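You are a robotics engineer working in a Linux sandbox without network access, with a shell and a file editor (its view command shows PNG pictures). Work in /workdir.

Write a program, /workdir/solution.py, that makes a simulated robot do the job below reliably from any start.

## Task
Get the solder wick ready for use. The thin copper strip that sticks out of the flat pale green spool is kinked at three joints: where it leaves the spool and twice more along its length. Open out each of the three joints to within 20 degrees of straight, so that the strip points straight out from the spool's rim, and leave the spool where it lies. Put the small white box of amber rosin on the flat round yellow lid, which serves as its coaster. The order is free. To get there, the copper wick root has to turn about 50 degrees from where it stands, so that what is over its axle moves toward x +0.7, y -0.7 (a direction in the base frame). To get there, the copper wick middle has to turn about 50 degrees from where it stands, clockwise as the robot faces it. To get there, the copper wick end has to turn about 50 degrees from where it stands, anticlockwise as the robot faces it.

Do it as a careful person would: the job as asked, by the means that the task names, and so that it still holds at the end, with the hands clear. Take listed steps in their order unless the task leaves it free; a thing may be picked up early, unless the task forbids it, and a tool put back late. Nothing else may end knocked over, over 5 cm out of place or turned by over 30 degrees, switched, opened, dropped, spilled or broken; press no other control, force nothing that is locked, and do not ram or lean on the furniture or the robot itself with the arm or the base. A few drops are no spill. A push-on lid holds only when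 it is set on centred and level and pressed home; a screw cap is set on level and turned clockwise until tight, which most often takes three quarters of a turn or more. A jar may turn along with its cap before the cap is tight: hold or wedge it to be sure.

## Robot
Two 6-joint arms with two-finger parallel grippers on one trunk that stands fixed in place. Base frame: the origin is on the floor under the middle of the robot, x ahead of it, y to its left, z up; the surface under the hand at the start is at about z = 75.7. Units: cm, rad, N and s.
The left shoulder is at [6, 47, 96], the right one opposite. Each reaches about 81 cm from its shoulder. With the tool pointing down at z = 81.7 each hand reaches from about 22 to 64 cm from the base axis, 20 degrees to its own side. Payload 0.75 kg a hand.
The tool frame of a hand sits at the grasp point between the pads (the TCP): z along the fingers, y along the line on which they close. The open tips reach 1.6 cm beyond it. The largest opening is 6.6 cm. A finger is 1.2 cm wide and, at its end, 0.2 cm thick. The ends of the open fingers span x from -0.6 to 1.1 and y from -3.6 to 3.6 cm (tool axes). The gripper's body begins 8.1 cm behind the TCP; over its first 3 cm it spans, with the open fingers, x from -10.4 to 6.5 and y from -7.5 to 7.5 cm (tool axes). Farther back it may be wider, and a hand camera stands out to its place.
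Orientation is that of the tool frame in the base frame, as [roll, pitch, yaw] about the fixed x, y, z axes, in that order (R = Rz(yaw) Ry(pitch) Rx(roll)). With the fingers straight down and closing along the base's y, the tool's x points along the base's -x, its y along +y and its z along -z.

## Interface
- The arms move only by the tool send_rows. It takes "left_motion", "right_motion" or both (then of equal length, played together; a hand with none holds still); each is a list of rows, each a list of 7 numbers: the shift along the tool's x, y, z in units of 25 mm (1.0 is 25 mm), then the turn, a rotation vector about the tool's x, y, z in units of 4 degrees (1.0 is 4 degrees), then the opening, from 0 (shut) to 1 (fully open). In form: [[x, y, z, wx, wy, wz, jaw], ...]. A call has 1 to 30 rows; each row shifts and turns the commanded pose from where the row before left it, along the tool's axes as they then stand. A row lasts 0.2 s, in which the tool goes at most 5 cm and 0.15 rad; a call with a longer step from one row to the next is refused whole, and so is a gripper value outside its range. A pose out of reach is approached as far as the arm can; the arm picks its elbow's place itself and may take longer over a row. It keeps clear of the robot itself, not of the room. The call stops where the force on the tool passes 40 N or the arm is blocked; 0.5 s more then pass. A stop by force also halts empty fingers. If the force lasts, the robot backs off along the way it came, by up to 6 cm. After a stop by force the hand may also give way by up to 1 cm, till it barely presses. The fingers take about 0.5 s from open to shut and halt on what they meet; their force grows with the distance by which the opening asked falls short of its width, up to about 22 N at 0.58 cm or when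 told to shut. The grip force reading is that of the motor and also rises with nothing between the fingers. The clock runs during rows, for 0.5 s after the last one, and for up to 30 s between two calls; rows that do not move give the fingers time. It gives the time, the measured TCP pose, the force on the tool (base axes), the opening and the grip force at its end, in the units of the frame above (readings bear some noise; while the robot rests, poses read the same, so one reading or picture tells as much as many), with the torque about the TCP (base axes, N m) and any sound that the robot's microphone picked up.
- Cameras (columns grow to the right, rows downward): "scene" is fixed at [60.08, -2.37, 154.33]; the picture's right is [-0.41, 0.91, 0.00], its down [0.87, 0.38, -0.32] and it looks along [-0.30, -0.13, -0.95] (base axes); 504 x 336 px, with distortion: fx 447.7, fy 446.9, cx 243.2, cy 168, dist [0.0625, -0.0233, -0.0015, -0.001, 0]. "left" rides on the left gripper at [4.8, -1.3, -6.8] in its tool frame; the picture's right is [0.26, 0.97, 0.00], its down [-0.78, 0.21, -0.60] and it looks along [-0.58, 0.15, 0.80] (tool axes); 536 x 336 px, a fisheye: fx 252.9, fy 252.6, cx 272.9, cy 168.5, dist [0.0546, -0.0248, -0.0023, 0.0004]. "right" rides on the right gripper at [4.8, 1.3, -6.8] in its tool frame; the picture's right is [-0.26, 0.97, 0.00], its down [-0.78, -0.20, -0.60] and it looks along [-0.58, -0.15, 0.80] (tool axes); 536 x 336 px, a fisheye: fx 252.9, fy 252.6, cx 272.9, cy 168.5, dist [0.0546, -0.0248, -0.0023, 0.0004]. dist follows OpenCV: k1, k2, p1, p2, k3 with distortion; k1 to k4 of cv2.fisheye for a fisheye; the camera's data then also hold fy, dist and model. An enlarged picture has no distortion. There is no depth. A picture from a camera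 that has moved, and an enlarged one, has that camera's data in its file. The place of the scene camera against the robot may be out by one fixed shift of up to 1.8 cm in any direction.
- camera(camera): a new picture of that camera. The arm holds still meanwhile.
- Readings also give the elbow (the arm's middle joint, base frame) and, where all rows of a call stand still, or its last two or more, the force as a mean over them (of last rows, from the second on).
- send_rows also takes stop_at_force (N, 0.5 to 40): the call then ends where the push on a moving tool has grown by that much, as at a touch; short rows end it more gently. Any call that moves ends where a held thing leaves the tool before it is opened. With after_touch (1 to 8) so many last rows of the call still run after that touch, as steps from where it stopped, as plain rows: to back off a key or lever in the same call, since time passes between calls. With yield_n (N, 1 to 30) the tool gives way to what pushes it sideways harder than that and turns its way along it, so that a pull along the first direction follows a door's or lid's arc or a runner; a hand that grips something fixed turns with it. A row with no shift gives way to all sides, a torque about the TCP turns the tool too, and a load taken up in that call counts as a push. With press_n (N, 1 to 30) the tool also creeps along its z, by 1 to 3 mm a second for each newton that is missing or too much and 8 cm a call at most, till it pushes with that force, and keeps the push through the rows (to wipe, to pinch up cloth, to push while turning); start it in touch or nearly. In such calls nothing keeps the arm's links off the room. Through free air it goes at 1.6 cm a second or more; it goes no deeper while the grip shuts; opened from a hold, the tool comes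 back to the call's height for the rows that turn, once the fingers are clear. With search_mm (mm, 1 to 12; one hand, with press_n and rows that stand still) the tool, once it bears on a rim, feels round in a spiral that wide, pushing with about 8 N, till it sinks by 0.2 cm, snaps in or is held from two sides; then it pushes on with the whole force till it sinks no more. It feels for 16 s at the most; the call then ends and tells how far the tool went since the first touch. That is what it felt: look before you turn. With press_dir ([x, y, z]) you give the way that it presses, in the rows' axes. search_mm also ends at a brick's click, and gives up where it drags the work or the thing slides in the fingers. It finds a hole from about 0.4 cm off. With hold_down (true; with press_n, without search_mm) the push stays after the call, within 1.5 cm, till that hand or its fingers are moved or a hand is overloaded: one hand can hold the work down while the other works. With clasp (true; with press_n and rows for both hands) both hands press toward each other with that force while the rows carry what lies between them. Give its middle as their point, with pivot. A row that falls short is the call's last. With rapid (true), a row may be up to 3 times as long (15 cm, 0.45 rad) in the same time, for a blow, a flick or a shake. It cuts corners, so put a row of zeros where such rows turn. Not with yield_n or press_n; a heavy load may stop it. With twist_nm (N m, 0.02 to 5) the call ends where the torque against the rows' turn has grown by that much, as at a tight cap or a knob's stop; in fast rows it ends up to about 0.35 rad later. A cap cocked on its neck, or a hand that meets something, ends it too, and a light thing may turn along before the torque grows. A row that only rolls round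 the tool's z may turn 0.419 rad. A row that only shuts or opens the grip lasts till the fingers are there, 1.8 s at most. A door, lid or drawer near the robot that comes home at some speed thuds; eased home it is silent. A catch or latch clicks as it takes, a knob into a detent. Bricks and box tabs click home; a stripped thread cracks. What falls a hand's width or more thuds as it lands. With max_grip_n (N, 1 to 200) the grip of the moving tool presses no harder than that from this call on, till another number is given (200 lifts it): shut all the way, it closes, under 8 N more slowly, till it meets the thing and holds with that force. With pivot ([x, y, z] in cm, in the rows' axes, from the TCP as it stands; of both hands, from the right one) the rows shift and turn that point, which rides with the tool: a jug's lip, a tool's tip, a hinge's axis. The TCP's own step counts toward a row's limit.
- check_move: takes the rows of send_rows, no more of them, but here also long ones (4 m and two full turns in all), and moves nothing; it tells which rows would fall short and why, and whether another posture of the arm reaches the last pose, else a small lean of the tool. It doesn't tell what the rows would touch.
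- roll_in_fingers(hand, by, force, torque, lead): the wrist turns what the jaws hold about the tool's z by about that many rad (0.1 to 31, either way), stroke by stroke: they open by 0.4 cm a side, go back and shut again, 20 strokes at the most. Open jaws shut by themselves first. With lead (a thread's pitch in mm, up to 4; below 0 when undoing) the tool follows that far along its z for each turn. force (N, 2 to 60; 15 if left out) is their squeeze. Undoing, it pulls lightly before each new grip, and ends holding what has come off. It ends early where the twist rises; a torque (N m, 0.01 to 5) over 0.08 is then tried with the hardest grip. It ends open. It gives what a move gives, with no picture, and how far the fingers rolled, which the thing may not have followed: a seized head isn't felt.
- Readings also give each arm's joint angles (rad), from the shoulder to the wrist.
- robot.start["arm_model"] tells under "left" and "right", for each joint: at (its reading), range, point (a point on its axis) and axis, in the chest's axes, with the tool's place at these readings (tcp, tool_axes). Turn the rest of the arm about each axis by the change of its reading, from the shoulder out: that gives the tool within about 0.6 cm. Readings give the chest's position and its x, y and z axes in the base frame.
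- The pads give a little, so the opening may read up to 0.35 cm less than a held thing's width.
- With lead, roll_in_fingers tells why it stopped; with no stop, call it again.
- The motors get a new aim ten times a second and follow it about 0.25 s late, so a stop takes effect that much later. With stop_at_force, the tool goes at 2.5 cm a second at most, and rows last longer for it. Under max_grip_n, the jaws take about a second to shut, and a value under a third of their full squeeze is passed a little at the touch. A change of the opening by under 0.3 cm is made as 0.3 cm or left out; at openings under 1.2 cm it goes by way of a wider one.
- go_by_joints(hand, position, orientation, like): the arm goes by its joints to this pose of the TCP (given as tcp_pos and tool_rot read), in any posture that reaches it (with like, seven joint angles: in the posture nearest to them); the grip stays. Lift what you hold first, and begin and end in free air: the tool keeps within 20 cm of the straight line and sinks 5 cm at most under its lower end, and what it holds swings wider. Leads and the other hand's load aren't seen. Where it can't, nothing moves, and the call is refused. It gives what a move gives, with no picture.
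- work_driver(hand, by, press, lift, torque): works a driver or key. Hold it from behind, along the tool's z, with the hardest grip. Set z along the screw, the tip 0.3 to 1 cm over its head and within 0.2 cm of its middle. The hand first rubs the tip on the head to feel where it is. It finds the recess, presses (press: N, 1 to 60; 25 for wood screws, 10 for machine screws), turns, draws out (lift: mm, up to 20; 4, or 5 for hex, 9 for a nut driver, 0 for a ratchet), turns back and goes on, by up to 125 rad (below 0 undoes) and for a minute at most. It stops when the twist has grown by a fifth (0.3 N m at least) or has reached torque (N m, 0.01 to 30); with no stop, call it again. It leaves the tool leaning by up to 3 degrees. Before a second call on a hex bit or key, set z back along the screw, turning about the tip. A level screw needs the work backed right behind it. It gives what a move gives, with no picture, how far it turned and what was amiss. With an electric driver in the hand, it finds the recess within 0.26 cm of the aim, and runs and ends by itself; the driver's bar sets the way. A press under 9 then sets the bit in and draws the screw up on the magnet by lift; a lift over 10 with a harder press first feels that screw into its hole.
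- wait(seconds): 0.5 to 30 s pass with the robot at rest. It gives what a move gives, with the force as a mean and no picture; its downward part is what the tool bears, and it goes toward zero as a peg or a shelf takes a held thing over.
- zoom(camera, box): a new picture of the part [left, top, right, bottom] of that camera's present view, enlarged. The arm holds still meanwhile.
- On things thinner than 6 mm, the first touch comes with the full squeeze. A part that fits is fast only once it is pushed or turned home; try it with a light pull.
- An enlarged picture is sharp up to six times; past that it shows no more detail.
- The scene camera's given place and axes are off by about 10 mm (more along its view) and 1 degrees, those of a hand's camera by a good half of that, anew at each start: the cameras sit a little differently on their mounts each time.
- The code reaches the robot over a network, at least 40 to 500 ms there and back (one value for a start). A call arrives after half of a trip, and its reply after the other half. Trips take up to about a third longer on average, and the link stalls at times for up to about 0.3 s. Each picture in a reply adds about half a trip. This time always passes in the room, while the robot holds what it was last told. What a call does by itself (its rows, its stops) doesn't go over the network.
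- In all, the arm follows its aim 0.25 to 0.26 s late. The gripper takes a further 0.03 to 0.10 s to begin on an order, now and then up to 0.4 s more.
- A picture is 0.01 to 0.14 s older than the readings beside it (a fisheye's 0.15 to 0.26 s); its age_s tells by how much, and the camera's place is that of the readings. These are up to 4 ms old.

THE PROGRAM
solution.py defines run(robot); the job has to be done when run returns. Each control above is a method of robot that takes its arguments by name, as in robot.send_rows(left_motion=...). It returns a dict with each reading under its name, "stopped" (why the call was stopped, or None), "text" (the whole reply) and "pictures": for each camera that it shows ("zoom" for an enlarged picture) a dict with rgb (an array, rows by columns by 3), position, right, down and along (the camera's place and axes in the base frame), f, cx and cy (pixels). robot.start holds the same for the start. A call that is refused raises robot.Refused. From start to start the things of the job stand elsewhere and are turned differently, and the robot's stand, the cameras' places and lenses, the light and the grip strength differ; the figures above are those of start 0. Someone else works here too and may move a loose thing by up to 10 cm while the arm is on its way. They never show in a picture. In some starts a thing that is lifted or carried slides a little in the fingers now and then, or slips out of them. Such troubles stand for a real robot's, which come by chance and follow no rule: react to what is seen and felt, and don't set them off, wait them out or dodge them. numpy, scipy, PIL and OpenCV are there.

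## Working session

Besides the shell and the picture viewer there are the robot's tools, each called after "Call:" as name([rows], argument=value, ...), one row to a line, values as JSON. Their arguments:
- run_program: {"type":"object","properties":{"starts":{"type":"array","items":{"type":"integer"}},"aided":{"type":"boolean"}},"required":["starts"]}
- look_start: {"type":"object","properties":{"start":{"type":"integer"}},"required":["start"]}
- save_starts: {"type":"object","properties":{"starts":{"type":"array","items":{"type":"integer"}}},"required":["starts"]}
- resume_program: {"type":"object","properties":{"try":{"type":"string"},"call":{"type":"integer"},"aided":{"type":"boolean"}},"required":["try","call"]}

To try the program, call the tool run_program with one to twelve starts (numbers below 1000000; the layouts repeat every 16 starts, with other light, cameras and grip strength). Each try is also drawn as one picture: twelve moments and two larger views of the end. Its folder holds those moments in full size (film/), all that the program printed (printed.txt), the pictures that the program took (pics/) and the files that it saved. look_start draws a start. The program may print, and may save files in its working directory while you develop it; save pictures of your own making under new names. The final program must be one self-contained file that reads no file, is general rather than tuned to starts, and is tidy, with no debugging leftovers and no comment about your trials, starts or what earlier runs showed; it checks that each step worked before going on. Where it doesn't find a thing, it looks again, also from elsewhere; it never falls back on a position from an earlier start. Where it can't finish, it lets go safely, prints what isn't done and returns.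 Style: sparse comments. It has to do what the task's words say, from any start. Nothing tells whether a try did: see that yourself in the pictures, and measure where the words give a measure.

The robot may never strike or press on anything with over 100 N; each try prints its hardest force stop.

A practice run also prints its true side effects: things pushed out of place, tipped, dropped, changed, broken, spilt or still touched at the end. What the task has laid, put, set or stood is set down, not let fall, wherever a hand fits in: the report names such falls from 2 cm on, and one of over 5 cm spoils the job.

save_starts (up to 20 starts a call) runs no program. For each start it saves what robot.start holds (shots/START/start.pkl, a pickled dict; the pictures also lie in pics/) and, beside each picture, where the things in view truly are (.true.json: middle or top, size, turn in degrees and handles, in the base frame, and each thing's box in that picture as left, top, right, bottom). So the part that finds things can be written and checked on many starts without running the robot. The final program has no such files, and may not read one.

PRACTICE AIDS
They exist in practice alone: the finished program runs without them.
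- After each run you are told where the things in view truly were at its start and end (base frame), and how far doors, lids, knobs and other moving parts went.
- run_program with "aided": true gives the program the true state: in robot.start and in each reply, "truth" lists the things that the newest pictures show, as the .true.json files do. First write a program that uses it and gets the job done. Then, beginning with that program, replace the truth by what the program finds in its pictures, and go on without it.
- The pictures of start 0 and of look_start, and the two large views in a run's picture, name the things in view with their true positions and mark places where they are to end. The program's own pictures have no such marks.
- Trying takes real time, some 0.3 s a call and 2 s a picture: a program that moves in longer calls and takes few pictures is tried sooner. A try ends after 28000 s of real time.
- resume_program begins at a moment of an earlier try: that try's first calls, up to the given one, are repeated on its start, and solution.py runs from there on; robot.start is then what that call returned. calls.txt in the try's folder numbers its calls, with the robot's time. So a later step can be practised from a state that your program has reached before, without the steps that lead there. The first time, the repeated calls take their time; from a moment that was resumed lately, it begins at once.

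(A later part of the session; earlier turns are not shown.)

Call:
run_program(starts=[160,161,162,163,164,165,166,167])

```text
start 160: the program ran to its end; ended at 250 s after 195 calls; force stops 0; side effects: none; picture: runs/031_start160/film.png
truly, at the start (base frame, cm): rosin box middle [59.2, -17.9, 76.1], turned 27.0 degrees; flux tub lid middle [54.0, -0.6, 75.4], turned -90.0 degrees; ring light switch middle [43.0, -46.1, 102.3], turned to 44.0 degrees (shut 0.0, open 44.0); microscope head middle [36.2, -50.0, 104.8], slid to -0.0 (shut -2.0, open 2.0); flux paste tub middle [42.0, -37.5, 77.8], turned 105.0 degrees; microscope cord middle [58.3, -41.9, 85.1]; battery cell pack middle [53.0, -39.3, 78.2], turned -90.0 degrees; dust blower middle [36.8, -44.6, 78.8]; heat tape roll middle [51.9, -39.5, 77.0], turned -90.0 degrees; solder wick spool middle [42.0, -11.0, 75.4], turned -90.0 degrees; grey chip middle [39.6, -54.2, 76.1], turned -94.0 degrees; green chip middle [40.8, -55.6, 76.1], turned -94.0 degrees; solder paste jar middle [36.6, -58.0, 77.5], turned 10.0 degrees; paste jar lid middle [43.5, -58.1, 76.4], turned -90.0 degrees; microscope plug middle [72.5, -32.5, 79.2], turned -90.0 degrees; ports drawer middle [68.3, -7.6, 86.1], slid to 0.0 (shut 0.0, open 9.5)
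truly, at the end (base frame, cm): rosin box middle [54.1, -0.3, 77.0], turned 29.0 degrees; flux tub lid middle [54.0, -0.5, 75.4], turned -89.0 degrees; solder wick spool middle [41.9, -11.2, 75.4], turned -87.0 degrees; microscope head middle [36.2, -50.0, 104.8], slid to -0.0 (shut -2.0, open 2.0); dust blower middle [36.8, -44.6, 78.8]; flux paste tub middle [42.0, -37.5, 77.8], turned 105.0 degrees; ring light switch middle [43.0, -46.1, 102.3], turned to 44.0 degrees (shut 0.0, open 44.0)
truly, parts that move: ring light switch turns from 0 (shut) to 44 (open) degrees: 44 at the start, 44 to 44 on the way, 44 at the end; microscope head slides from -20 (shut) to 20 (open) mm: -0 at the start, -0 to -0 on the way, -0 at the end; ports drawer slides from 0 (shut) to 95 (open) mm: 0 at the start, 0 to 0 on the way, 0 at the end; speakers drawer slides from 0 (shut) to 95 (open) mm: 0 at the start, 0 to 0 on the way, 0 at the end; motors drawer slides from 0 (shut) to 95 (open) mm: 0 at the start, 0 to 0 on the way, 0 at the end; copper wick root turns from -60 (shut) to 60 (open) degrees: 49.9 at the start, -9.7 to 51.3 on the way, -9.5 at the end; copper wick middle turns from -60 (shut) to 60 (open) degrees: -50 at the start, -51.1 to 10.4 on the way, 9.3 at the end; copper wick end turns from -60 (shut) to 60 (open) degrees: 50 at the start, 0 to 50 on the way, 0 at the end
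The strip is straight and the box stands on the lid.

start 161: the program ran to its end; ended at 234 s after 155 calls; force stops 0; side effects: none; picture: runs/031_start161/film.png
truly, at the start (base frame, cm): rosin box middle [55.8, -6.5, 76.1], turned 11.0 degrees; flux tub lid middle [55.5, 0.0, 75.4], turned -90.0 degrees; flux paste tub middle [45.8, -32.8, 77.8], turned -25.0 degrees; microscope head middle [41.2, -45.0, 104.8], slid to -0.0 (shut -2.0, open 2.0); dust blower middle [41.8, -39.7, 78.8]; solder wick spool middle [47.0, -6.0, 75.4], turned -90.0 degrees; battery cell pack middle [58.0, -34.4, 78.2], turned -90.0 degrees; heat tape roll middle [56.9, -34.5, 77.0], turned -90.0 degrees; microscope cord middle [63.3, -36.9, 85.1]; focus knob middle [51.1, -52.6, 96.5], turned to -0.2 degrees (shut -300.0, open 300.0); ports drawer middle [69.8, -7.1, 86.1], slid to 0.0 (shut 0.0, open 9.5); grey chip middle [44.6, -49.2, 76.1], turned -94.0 degrees; speakers drawer middle [69.8, 6.3, 86.1], slid to 0.0 (shut 0.0, open 9.5); cameras drawer middle [69.8, 13.0, 86.1], slid to 0.0 (shut 0.0, open 9.5); keys drawer middle [69.8, -7.1, 81.4], slid to 0.0 (shut 0.0, open 9.5); green chip middle [45.8, -50.6, 76.1], turned -94.0 degrees
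truly, at the end (base frame, cm): rosin box middle [55.7, 0.1, 77.0], turned 47.0 degrees; flux tub lid middle [55.5, 0.0, 75.4], turned -90.0 degrees; zoom knob middle [37.2, -47.3, 99.7], turned to 0.0 degrees (shut 0.0, open 270.0); microscope head middle [41.2, -45.0, 104.8], slid to -0.0 (shut -2.0, open 2.0); ring light thumbscrew middle [38.8, -49.3, 97.1], turned to -0.0 degrees (shut 0.0, open 360.0); dust blower middle [41.8, -39.7, 78.8]; flux paste tub middle [45.8, -32.8, 77.8], turned -25.0 degrees; solder wick spool middle [47.0, -5.7, 75.4], turned -88.0 degrees
truly, parts that move: microscope head slides from -20 (shut) to 20 (open) mm: -0 at the start, -0 to -0 on the way, -0 at the end; focus knob turns from -300 (shut) to 300 (open) degrees: -0.2 at the start, -0.2 to -0.2 on the way, -0.2 at the end; ports drawer slides from 0 (shut) to 95 (open) mm: 0 at the start, 0 to 0 on the way, 0 at the end; speakers drawer slides from 0 (shut) to 95 (open) mm: 0 at the start, 0 to 0 on the way, 0 at the end; cameras drawer slides from 0 (shut) to 95 (open) mm: 0 at the start, 0 to 0 on the way, 0 at the end; keys drawer slides from 0 (shut) to 95 (open) mm: 0 at the start, 0 to 0 on the way, 0 at the end; motors drawer slides from 0 (shut) to 95 (open) mm: 0 at the start, 0 to 0 on the way, 0 at the end; shields drawer slides from 0 (shut) to 95 (open) mm: 0 at the start, 0 to 0 on the way, 0 at the end
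The strip is straight and the box stands on the lid.

start 162: the program ran to its end; ended at 208 s after 150 calls; force stops 0; side effects: none; picture: runs/031_start162/film.png
truly, at the start (base frame, cm): rosin box middle [60.0, 5.8, 76.1], turned -143.0 degrees; flux tub lid middle [59.0, 14.4, 75.4], turned -90.0 degrees; ring light switch middle [48.0, -31.1, 102.3], turned to 44.0 degrees (shut 0.0, open 44.0); microscope head middle [41.2, -35.0, 104.8], slid to -0.0 (shut -2.0, open 2.0); solder wick spool middle [47.0, 4.0, 75.4], turned -90.0 degrees; flux paste tub middle [44.6, -20.2, 77.8], turned -153.0 degrees; dust blower middle [41.8, -29.6, 78.8]; focus knob middle [51.1, -42.6, 96.5], turned to -0.2 degrees (shut -300.0, open 300.0); battery cell pack middle [58.0, -24.3, 78.2], turned -90.0 degrees; heat tape roll middle [56.9, -24.5, 77.0], turned -90.0 degrees; motors drawer middle [73.3, 14.1, 86.1], slid to 0.0 (shut 0.0, open 9.5); speakers drawer middle [73.3, 20.8, 86.1], slid to 0.0 (shut 0.0, open 9.5); ports drawer middle [73.3, 7.4, 86.1], slid to 0.0 (shut 0.0, open 9.5); microscope cord middle [63.3, -26.9, 85.1]; trays drawer middle [73.3, 14.1, 81.4], slid to 0.0 (shut 0.0, open 9.5); shields drawer middle [73.3, 20.8, 81.4], slid to 0.0 (shut 0.0, open 9.5)
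truly, at the end (base frame, cm): rosin box middle [59.4, 13.9, 77.0], turned -142.0 degrees; flux tub lid middle [59.4, 14.2, 75.4], turned -90.0 degrees; zoom knob middle [37.2, -37.3, 99.7], turned to 0.0 degrees (shut 0.0, open 270.0); microscope head middle [41.2, -35.0, 104.8], slid to -0.0 (shut -2.0, open 2.0); dust blower middle [41.8, -29.6, 78.8]; ring light switch middle [48.0, -31.1, 102.3], turned to 44.0 degrees (shut 0.0, open 44.0); flux paste tub middle [44.6, -20.2, 77.8], turned -153.0 degrees; solder wick spool middle [46.2, 4.7, 75.4], turned -90.0 degrees; soldering iron middle [32.1, -49.5, 76.4], turned 180.0 degrees; solder paste jar middle [41.6, -43.0, 77.5], turned 10.0 degrees; grey chip middle [44.6, -39.2, 76.1], turned -94.0 degrees
truly, parts that move: ring light switch turns from 0 (shut) to 44 (open) degrees: 44 at the start, 44 to 44 on the way, 44 at the end; microscope head slides from -20 (shut) to 20 (open) mm: -0 at the start, -0 to -0 on the way, -0 at the end; focus knob turns from -300 (shut) to 300 (open) degrees: -0.2 at the start, -0.2 to -0.2 on the way, -0.2 at the end; motors drawer slides from 0 (shut) to 95 (open) mm: 0 at the start, 0 to 0 on the way, 0 at the end; speakers drawer slides from 0 (shut) to 95 (open) mm: 0 at the start, 0 to 0 on the way, 0 at the end; ports drawer slides from 0 (shut) to 95 (open) mm: 0 at the start, 0 to 0 on the way, 0 at the end; trays drawer slides from 0 (shut) to 95 (open) mm: 0 at the start, 0 to 0 on the way, 0 at the end; shields drawer slides from 0 (shut) to 95 (open) mm: 0 at the start, 0 to 0 on the way, 0 at the end
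The strip is straight and the box stands on the lid.

start 163: the program ran to its end; ended at 274 s after 167 calls; force stops 0; side effects: none; picture: runs/031_start163/film.png
truly, at the start (base frame, cm): rosin box middle [40.9, -5.8, 76.1], turned -147.0 degrees; flux tub lid middle [54.1, 5.0, 75.4], turned -90.0 degrees; ring light switch middle [48.0, -36.1, 102.3], turned to 44.0 degrees (shut 0.0, open 44.0); microscope head middle [41.2, -40.0, 104.8], slid to -0.0 (shut -2.0, open 2.0); zoom knob middle [37.2, -42.3, 99.7], turned to 0.0 degrees (shut 0.0, open 270.0); flux paste tub middle [45.4, -25.1, 77.8], turned -159.0 degrees; dust blower middle [41.8, -34.6, 78.8]; solder wick spool middle [47.0, -1.0, 75.4], turned -90.0 degrees; battery cell pack middle [58.0, -29.3, 78.2], turned -90.0 degrees; microscope cord middle [63.3, -31.9, 85.1]; heat tape roll middle [56.9, -29.5, 77.0], turned -90.0 degrees; grey chip middle [44.6, -44.2, 76.1], turned -94.0 degrees; speakers drawer middle [68.4, 11.3, 86.1], slid to 0.0 (shut 0.0, open 9.5); cameras drawer middle [68.4, 18.0, 86.1], slid to 0.0 (shut 0.0, open 9.5); green chip middle [45.8, -45.6, 76.1], turned -94.0 degrees; solder paste jar middle [41.6, -48.0, 77.5], turned 10.0 degrees
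truly, at the end (base frame, cm): rosin box middle [54.2, 4.7, 77.0], turned -142.0 degrees; flux tub lid middle [54.3, 4.8, 75.4], turned -90.0 degrees; zoom knob middle [37.2, -42.3, 99.7], turned to 0.0 degrees (shut 0.0, open 270.0); microscope head middle [41.2, -40.0, 104.8], slid to -0.0 (shut -2.0, open 2.0); ring light thumbscrew middle [38.8, -44.3, 97.1], turned to -0.0 degrees (shut 0.0, open 360.0); dust blower middle [41.8, -34.6, 78.8]; flux paste tub middle [45.4, -25.1, 77.8], turned -159.0 degrees; ring light switch middle [48.0, -36.1, 102.3], turned to 44.0 degrees (shut 0.0, open 44.0)
truly, parts that move: ring light switch turns from 0 (shut) to 44 (open) degrees: 44 at the start, 44 to 44 on the way, 44 at the end; microscope head slides from -20 (shut) to 20 (open) mm: -0 at the start, -0 to -0 on the way, -0 at the end; zoom knob turns from 0 (shut) to 270 (open) degrees: 0 at the start, 0 to 0 on the way, 0 at the end; speakers drawer slides from 0 (shut) to 95 (open) mm: 0 at the start, 0 to 0 on the way, 0 at the end; cameras drawer slides from 0 (shut) to 95 (open) mm: 0 at the start, 0 to 0 on the way, 0 at the end; ports drawer slides from 0 (shut) to 95 (open) mm: 0 at the start, 0 to 0 on the way, 0 at the end; copper wick root turns from -60 (shut) to 60 (open) degrees: 49.9 at the start, -9.5 to 49.9 on the way, -7 at the end; copper wick middle turns from -60 (shut) to 60 (open) degrees: -50 at the start, -51.7 to 9.4 on the way, 4.3 at the end
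The strip is straight and the box stands on the lid.

start 164: the program ran to its end; ended at 284 s after 195 calls; force stops 0; side effects: none; picture: runs/031_start164/film.png
truly, at the start (base frame, cm): copper wick root middle [38.5, -13.3, 75.9], turned to 49.9 degrees (shut -60.0, open 60.0); copper wick middle middle [39.4, -14.2, 76.5], turned to -50.0 degrees (shut -60.0, open 60.0); copper wick end middle [40.3, -15.2, 77.2], turned to 50.0 degrees (shut -60.0, open 60.0); rosin box middle [47.1, -16.3, 76.1], turned -48.0 degrees; flux tub lid middle [53.3, -5.0, 75.4], turned -90.0 degrees; microscope cord middle [53.3, -42.0, 85.1]; battery cell pack middle [48.0, -39.4, 78.2], turned -90.0 degrees; heat tape roll middle [46.9, -39.5, 77.0], turned -90.0 degrees; microscope head middle [31.2, -50.0, 104.8], slid to -0.02 (shut -2.0, open 2.0); flux paste tub middle [36.1, -37.2, 77.8], turned 71.0 degrees; solder wick spool middle [37.0, -11.0, 75.4], turned -90.0 degrees; dust blower middle [31.8, -44.7, 78.8]; speakers drawer middle [67.6, 1.3, 86.1], slid to 0.0 (shut 0.0, open 9.5); microscope plug middle [67.5, -32.5, 79.2], turned -90.0 degrees; cameras drawer middle [67.6, 8.0, 86.1], slid to 0.0 (shut 0.0, open 9.5); motors drawer middle [67.6, -5.4, 86.1], slid to 0.0 (shut 0.0, open 9.5)
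truly, at the end (base frame, cm): copper wick root middle [38.6, -13.7, 75.2], turned to -9.3 degrees (shut -60.0, open 60.0); copper wick middle middle [39.7, -14.7, 75.0], turned to 8.9 degrees (shut -60.0, open 60.0); copper wick end middle [40.9, -16.0, 75.0], turned to 0.3 degrees (shut -60.0, open 60.0); rosin box middle [53.4, -4.8, 77.0], turned 2.0 degrees; flux tub lid middle [53.6, -4.8, 75.4], turned -90.0 degrees; solder wick spool middle [36.7, -11.3, 75.4], turned -86.0 degrees; flux paste tub middle [36.1, -37.2, 77.8], turned 71.0 degrees; microscope head middle [31.2, -50.0, 104.8], slid to -0.02 (shut -2.0, open 2.0); dust blower middle [31.8, -44.7, 78.8]; heat tape roll middle [46.9, -39.5, 77.0], turned -90.0 degrees
truly, parts that move: copper wick root turns from -60 (shut) to 60 (open) degrees: 49.9 at the start, -9.7 to 50 on the way, -9.3 at the end; copper wick middle turns from -60 (shut) to 60 (open) degrees: -50 at the start, -53 to 10.7 on the way, 8.9 at the end; copper wick end turns from -60 (shut) to 60 (open) degrees: 50 at the start, 0.3 to 50 on the way, 0.3 at the end; microscope head slides from -20 (shut) to 20 (open) mm: -0.2 at the start, -0.2 to -0.2 on the way, -0.2 at the end; speakers drawer slides from 0 (shut) to 95 (open) mm: 0 at the start, 0 to 0 on the way, 0 at the end; cameras drawer slides from 0 (shut) to 95 (open) mm: 0 at the start, 0 to 0 on the way, 0 at the end; motors drawer slides from 0 (shut) to 95 (open) mm: 0 at the start, 0 to 0 on the way, 0 at the end; ports drawer slides from 0 (shut) to 95 (open) mm: 0 at the start, 0 to 0 on the way, 0 at the end
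Looking again: the right camera lost the box
The strip is straight and the box stands on the lid.

start 165: the program ran to its end; ended at 179 s after 151 calls; force stops 0; side effects: none; picture: runs/031_start165/film.png
truly, at the start (base frame, cm): rosin box middle [57.7, -20.1, 76.1], turned 74.0 degrees; flux tub lid middle [56.0, -5.0, 75.4], turned -90.0 degrees; flux paste tub middle [46.9, -36.4, 77.8], turned 164.0 degrees; microscope head middle [41.2, -50.0, 104.8], slid to -0.0 (shut -2.0, open 2.0); dust blower middle [41.8, -44.6, 78.8]; zoom knob middle [37.2, -52.3, 99.7], turned to 0.0 degrees (shut 0.0, open 270.0); solder wick spool middle [47.0, -11.0, 75.4], turned -90.0 degrees; ring light thumbscrew middle [38.8, -54.3, 97.1], turned to -0.0 degrees (shut 0.0, open 360.0); battery cell pack middle [58.0, -39.3, 78.2], turned -90.0 degrees; heat tape roll middle [56.9, -39.5, 77.0], turned -90.0 degrees; microscope cord middle [63.3, -41.9, 85.1]; focus knob middle [51.1, -57.6, 96.5], turned to -0.2 degrees (shut -300.0, open 300.0); grey chip middle [44.6, -54.2, 76.1], turned -94.0 degrees; speakers drawer middle [70.3, 1.3, 86.1], slid to 0.0 (shut 0.0, open 9.5); cameras drawer middle [70.3, 8.0, 86.1], slid to 0.0 (shut 0.0, open 9.5); green chip middle [45.8, -55.6, 76.1], turned -94.0 degrees
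truly, at the end (base frame, cm): rosin box middle [55.8, -5.3, 77.0], turned 103.0 degrees; flux tub lid middle [56.1, -5.2, 75.4], turned -90.0 degrees; solder wick spool middle [46.9, -11.0, 75.4], turned -89.0 degrees; microscope head middle [41.2, -50.0, 104.8], slid to -0.0 (shut -2.0, open 2.0); dust blower middle [41.8, -44.6, 78.8]; flux paste tub middle [46.9, -36.4, 77.8], turned 164.0 degrees
truly, parts that move: microscope head slides from -20 (shut) to 20 (open) mm: -0 at the start, -0 to -0 on the way, -0 at the end; zoom knob turns from 0 (shut) to 270 (open) degrees: 0 at the start, 0 to 0 on the way, 0 at the end; ring light thumbscrew turns from 0 (shut) to 360 (open) degrees: -0 at the start, -0 to -0 on the way, -0 at the end; focus knob turns from -300 (shut) to 300 (open) degrees: -0.2 at the start, -0.2 to -0.2 on the way, -0.2 at the end; speakers drawer slides from 0 (shut) to 95 (open) mm: 0 at the start, 0 to 0 on the way, 0 at the end; cameras drawer slides from 0 (shut) to 95 (open) mm: 0 at the start, 0 to 0 on the way, 0 at the end; motors drawer slides from 0 (shut) to 95 (open) mm: 0 at the start, 0 to 0 on the way, 0 at the end; shields drawer slides from 0 (shut) to 95 (open) mm: 0 at the start, 0 to 0 on the way, 0 at the end
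The strip is straight and the box stands on the lid.

start 166: the program ran to its end; ended at 224 s after 189 calls; force stops 0; side effects: none; picture: runs/031_start166/film.png
truly, at the start (base frame, cm): copper wick middle middle [44.4, -9.2, 76.5], turned to -50.0 degrees (shut -60.0, open 60.0); rosin box middle [49.6, -9.1, 76.1], turned -59.0 degrees; flux tub lid middle [54.0, 4.2, 75.4], turned -90.0 degrees; ring light switch middle [43.0, -41.1, 102.3], turned to 44.0 degrees (shut 0.0, open 44.0); flux paste tub middle [40.6, -31.9, 77.8], turned -145.0 degrees; microscope cord middle [58.3, -36.9, 85.1]; battery cell pack middle [53.0, -34.3, 78.2], turned -90.0 degrees; heat tape roll middle [51.9, -34.5, 77.0], turned -90.0 degrees; dust blower middle [36.8, -39.6, 78.8]; microscope head middle [36.2, -45.0, 104.8], slid to -0.0 (shut -2.0, open 2.0); solder wick spool middle [42.0, -6.0, 75.4], turned -90.0 degrees; grey chip middle [39.6, -49.2, 76.1], turned -94.0 degrees; green chip middle [40.8, -50.6, 76.1], turned -94.0 degrees; microscope plug middle [72.5, -27.5, 79.2], turned -90.0 degrees; paste jar lid middle [43.5, -53.1, 76.4], turned -90.0 degrees; solder paste jar middle [36.6, -53.0, 77.5], turned 10.0 degrees
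truly, at the end (base frame, cm): rosin box middle [54.0, 4.0, 77.0], turned -66.0 degrees; flux tub lid middle [54.2, 4.0, 75.4], turned -90.0 degrees; zoom knob middle [32.2, -47.3, 99.7], turned to 0.0 degrees (shut 0.0, open 270.0); microscope head middle [36.2, -45.0, 104.8], slid to -0.0 (shut -2.0, open 2.0); flux paste tub middle [40.6, -31.9, 77.8], turned -145.0 degrees; dust blower middle [36.8, -39.6, 78.8]; ring light switch middle [43.0, -41.1, 102.3], turned to 44.0 degrees (shut 0.0, open 44.0); solder wick spool middle [41.5, -6.7, 75.4], turned -93.0 degrees
truly, parts that move: copper wick middle turns from -60 (shut) to 60 (open) degrees: -50 at the start, -51.4 to 11.3 on the way, 8.6 at the end; ring light switch turns from 0 (shut) to 44 (open) degrees: 44 at the start, 44 to 44 on the way, 44 at the end; microscope head slides from -20 (shut) to 20 (open) mm: -0 at the start, -0 to -0 on the way, -0 at the end; speakers drawer slides from 0 (shut) to 95 (open) mm: 0 at the start, 0 to 0 on the way, 0 at the end; motors drawer slides from 0 (shut) to 95 (open) mm: 0 at the start, 0 to 0 on the way, 0 at the end; cameras drawer slides from 0 (shut) to 95 (open) mm: 0 at the start, 0 to 0 on the way, 0 at the end; ports drawer slides from 0 (shut) to 95 (open) mm: 0 at the start, 0 to 0 on the way, 0 at the end; shields drawer slides from 0 (shut) to 95 (open) mm: 0 at the start, 0 to 0 on the way, 0 at the end
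The strip is straight and the box stands on the lid.

start 167: the program ran to its end; ended at 260 s after 171 calls; force stops 0; side effects: none; picture: runs/031_start167/film.png
truly, at the start (base frame, cm): rosin box middle [53.2, -21.9, 76.1], turned 33.0 degrees; flux tub lid middle [50.9, 0.0, 75.4], turned -90.0 degrees; ring light switch middle [42.9, -41.2, 102.3], turned to 44.0 degrees (shut 0.0, open 44.0); microscope head middle [36.2, -45.0, 104.8], slid to -0.0 (shut -2.0, open 2.0); zoom knob middle [32.2, -47.3, 99.7], turned to 0.0 degrees (shut 0.0, open 270.0); flux paste tub middle [41.5, -30.7, 77.8], turned -74.0 degrees; dust blower middle [36.8, -39.7, 78.8]; solder wick spool middle [42.0, -6.0, 75.4], turned -90.0 degrees; battery cell pack middle [53.0, -34.3, 78.2], turned -90.0 degrees; heat tape roll middle [51.9, -34.5, 77.0], turned -90.0 degrees; microscope cord middle [58.3, -36.9, 85.1]; grey chip middle [39.6, -49.2, 76.1], turned -94.0 degrees; speakers drawer middle [65.2, 6.3, 86.1], slid to 0.0 (shut 0.0, open 9.5); cameras drawer middle [65.2, 13.0, 86.1], slid to 0.0 (shut 0.0, open 9.5); green chip middle [40.8, -50.6, 76.1], turned -94.0 degrees; solder paste jar middle [36.6, -53.0, 77.5], turned 10.0 degrees
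truly, at the end (base frame, cm): rosin box middle [51.0, -0.1, 77.0], turned 107.0 degrees; flux tub lid middle [50.9, 0.1, 75.4], turned -89.0 degrees; microscope head middle [36.2, -45.0, 104.8], slid to -0.0 (shut -2.0, open 2.0); dust blower middle [36.8, -39.7, 78.8]; flux paste tub middle [41.5, -30.7, 77.8], turned -74.0 degrees; ring light switch middle [42.9, -41.2, 102.3], turned to 44.0 degrees (shut 0.0, open 44.0); solder wick spool middle [41.9, -6.1, 75.4], turned -86.0 degrees
truly, parts that move: ring light switch turns from 0 (shut) to 44 (open) degrees: 44 at the start, 44 to 44 on the way, 44 at the end; microscope head slides from -20 (shut) to 20 (open) mm: -0 at the start, -0 to -0 on the way, -0 at the end; zoom knob turns from 0 (shut) to 270 (open) degrees: 0 at the start, 0 to 0 on the way, 0 at the end; speakers drawer slides from 0 (shut) to 95 (open) mm: 0 at the start, 0 to 0 on the way, 0 at the end; cameras drawer slides from 0 (shut) to 95 (open) mm: 0 at the start, 0 to 0 on the way, 0 at the end; motors drawer slides from 0 (shut) to 95 (open) mm: 0 at the start, 0 to 0 on the way, 0 at the end; shields drawer slides from 0 (shut) to 95 (open) mm: 0 at the start, 0 to 0 on the way, 0 at the end; chips drawer slides from 0 (shut) to 95 (open) mm: 0 at the start, 0 to 0 on the way, 0 at the end
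The strip is straight and the box stands on the lid.
```

```bash
cd /workdir; ls runs/031_start161; ls runs/031_start161/film | head -20; ls runs/031_start161/pics | head -80; sed -n 1,60p runs/031_start161/calls.txt | cut -c1-150
```

```text
calls.txt
film
film.png
pics
printed.txt
solution.py
00_0s.png
01_18s.png
02_35s.png
03_57s.png
04_73s.png
05_90s.png
06_107s.png
07_126s.png
08_146s.png
09_185s.png
10_217s.png
11_234s.png
000_left.json
000_left.png
000_right.json
000_right.png
000_scene.json
000_scene.png
004_scene.json
004_scene.png
005_zoom.json
005_zoom.png
006_zoom.json
006_zoom.png
007_zoom.json
007_zoom.png
010_zoom.json
010_zoom.png
012_zoom.json
012_zoom.png
015_zoom.json
015_zoom.png
016_zoom.json
016_zoom.png
020_zoom.json
020_zoom.png
025_zoom.json
025_zoom.png
053_zoom.json
053_zoom.png
078_zoom.json
078_zoom.png
103_zoom.json
103_zoom.png
110_scene.json
110_scene.png
111_zoom.json
111_zoom.png
112_zoom.json
112_zoom.png
113_zoom.json
113_zoom.png
116_zoom.json
116_zoom.png
121_zoom.json
121_zoom.png
125_zoom.json
125_zoom.png
155_zoom.json
155_zoom.png
183_scene.json
183_scene.png
184_zoom.json
184_zoom.png
185_zoom.json
185_zoom.png
186_zoom.json
186_zoom.png
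1 3.5 s send_rows
2 7.2 s send_rows
3 7.6 s camera
4 8.2 s zoom
5 9.3 s zoom
6 10.2 s zoom
7 18.1 s send_rows
8 18.4 s zoom
9 20.6 s send_rows
10 20.9 s zoom
11 23.4 s send_rows
12 23.9 s zoom
13 24.6 s zoom
14 29.5 s send_rows
15 34.4 s send_rows
16 34.7 s zoom
17 37.0 s send_rows
18 38.5 s send_rows
19 39.6 s send_rows
20 40.0 s zoom
21 42.0 s send_rows
22 43.4 s send_rows
23 44.6 s send_rows
24 46.0 s send_rows
25 47.3 s send_rows
26 48.6 s send_rows
27 50.1 s send_rows
28 51.6 s send_rows
29 53.0 s send_rows
30 54.3 s send_rows
31 55.6 s send_rows
32 56.9 s send_rows
33 58.2 s send_rows
34 59.5 s send_rows
35 61.1 s send_rows
36 62.2 s send_rows
37 63.7 s send_rows
38 65.0 s send_rows
39 66.5 s send_rows
40 68.0 s send_rows
41 69.1 s send_rows
42 69.5 s zoom
43 72.0 s send_rows
44 73.3 s send_rows
45 74.6 s send_rows
46 75.9 s send_rows
47 77.2 s send_rows
48 78.5 s send_rows
49 79.8 s send_rows
50 81.1 s send_rows
51 82.4 s send_rows
52 83.7 s send_rows
53 85.0 s send_rows
54 86.3 s send_rows
55 87.6 s send_rows
56 88.7 s send_rows
57 90.1 s send_rows
58 91.5 s send_rows
59 92.9 s send_rows
60 94.4 s send_rows
```

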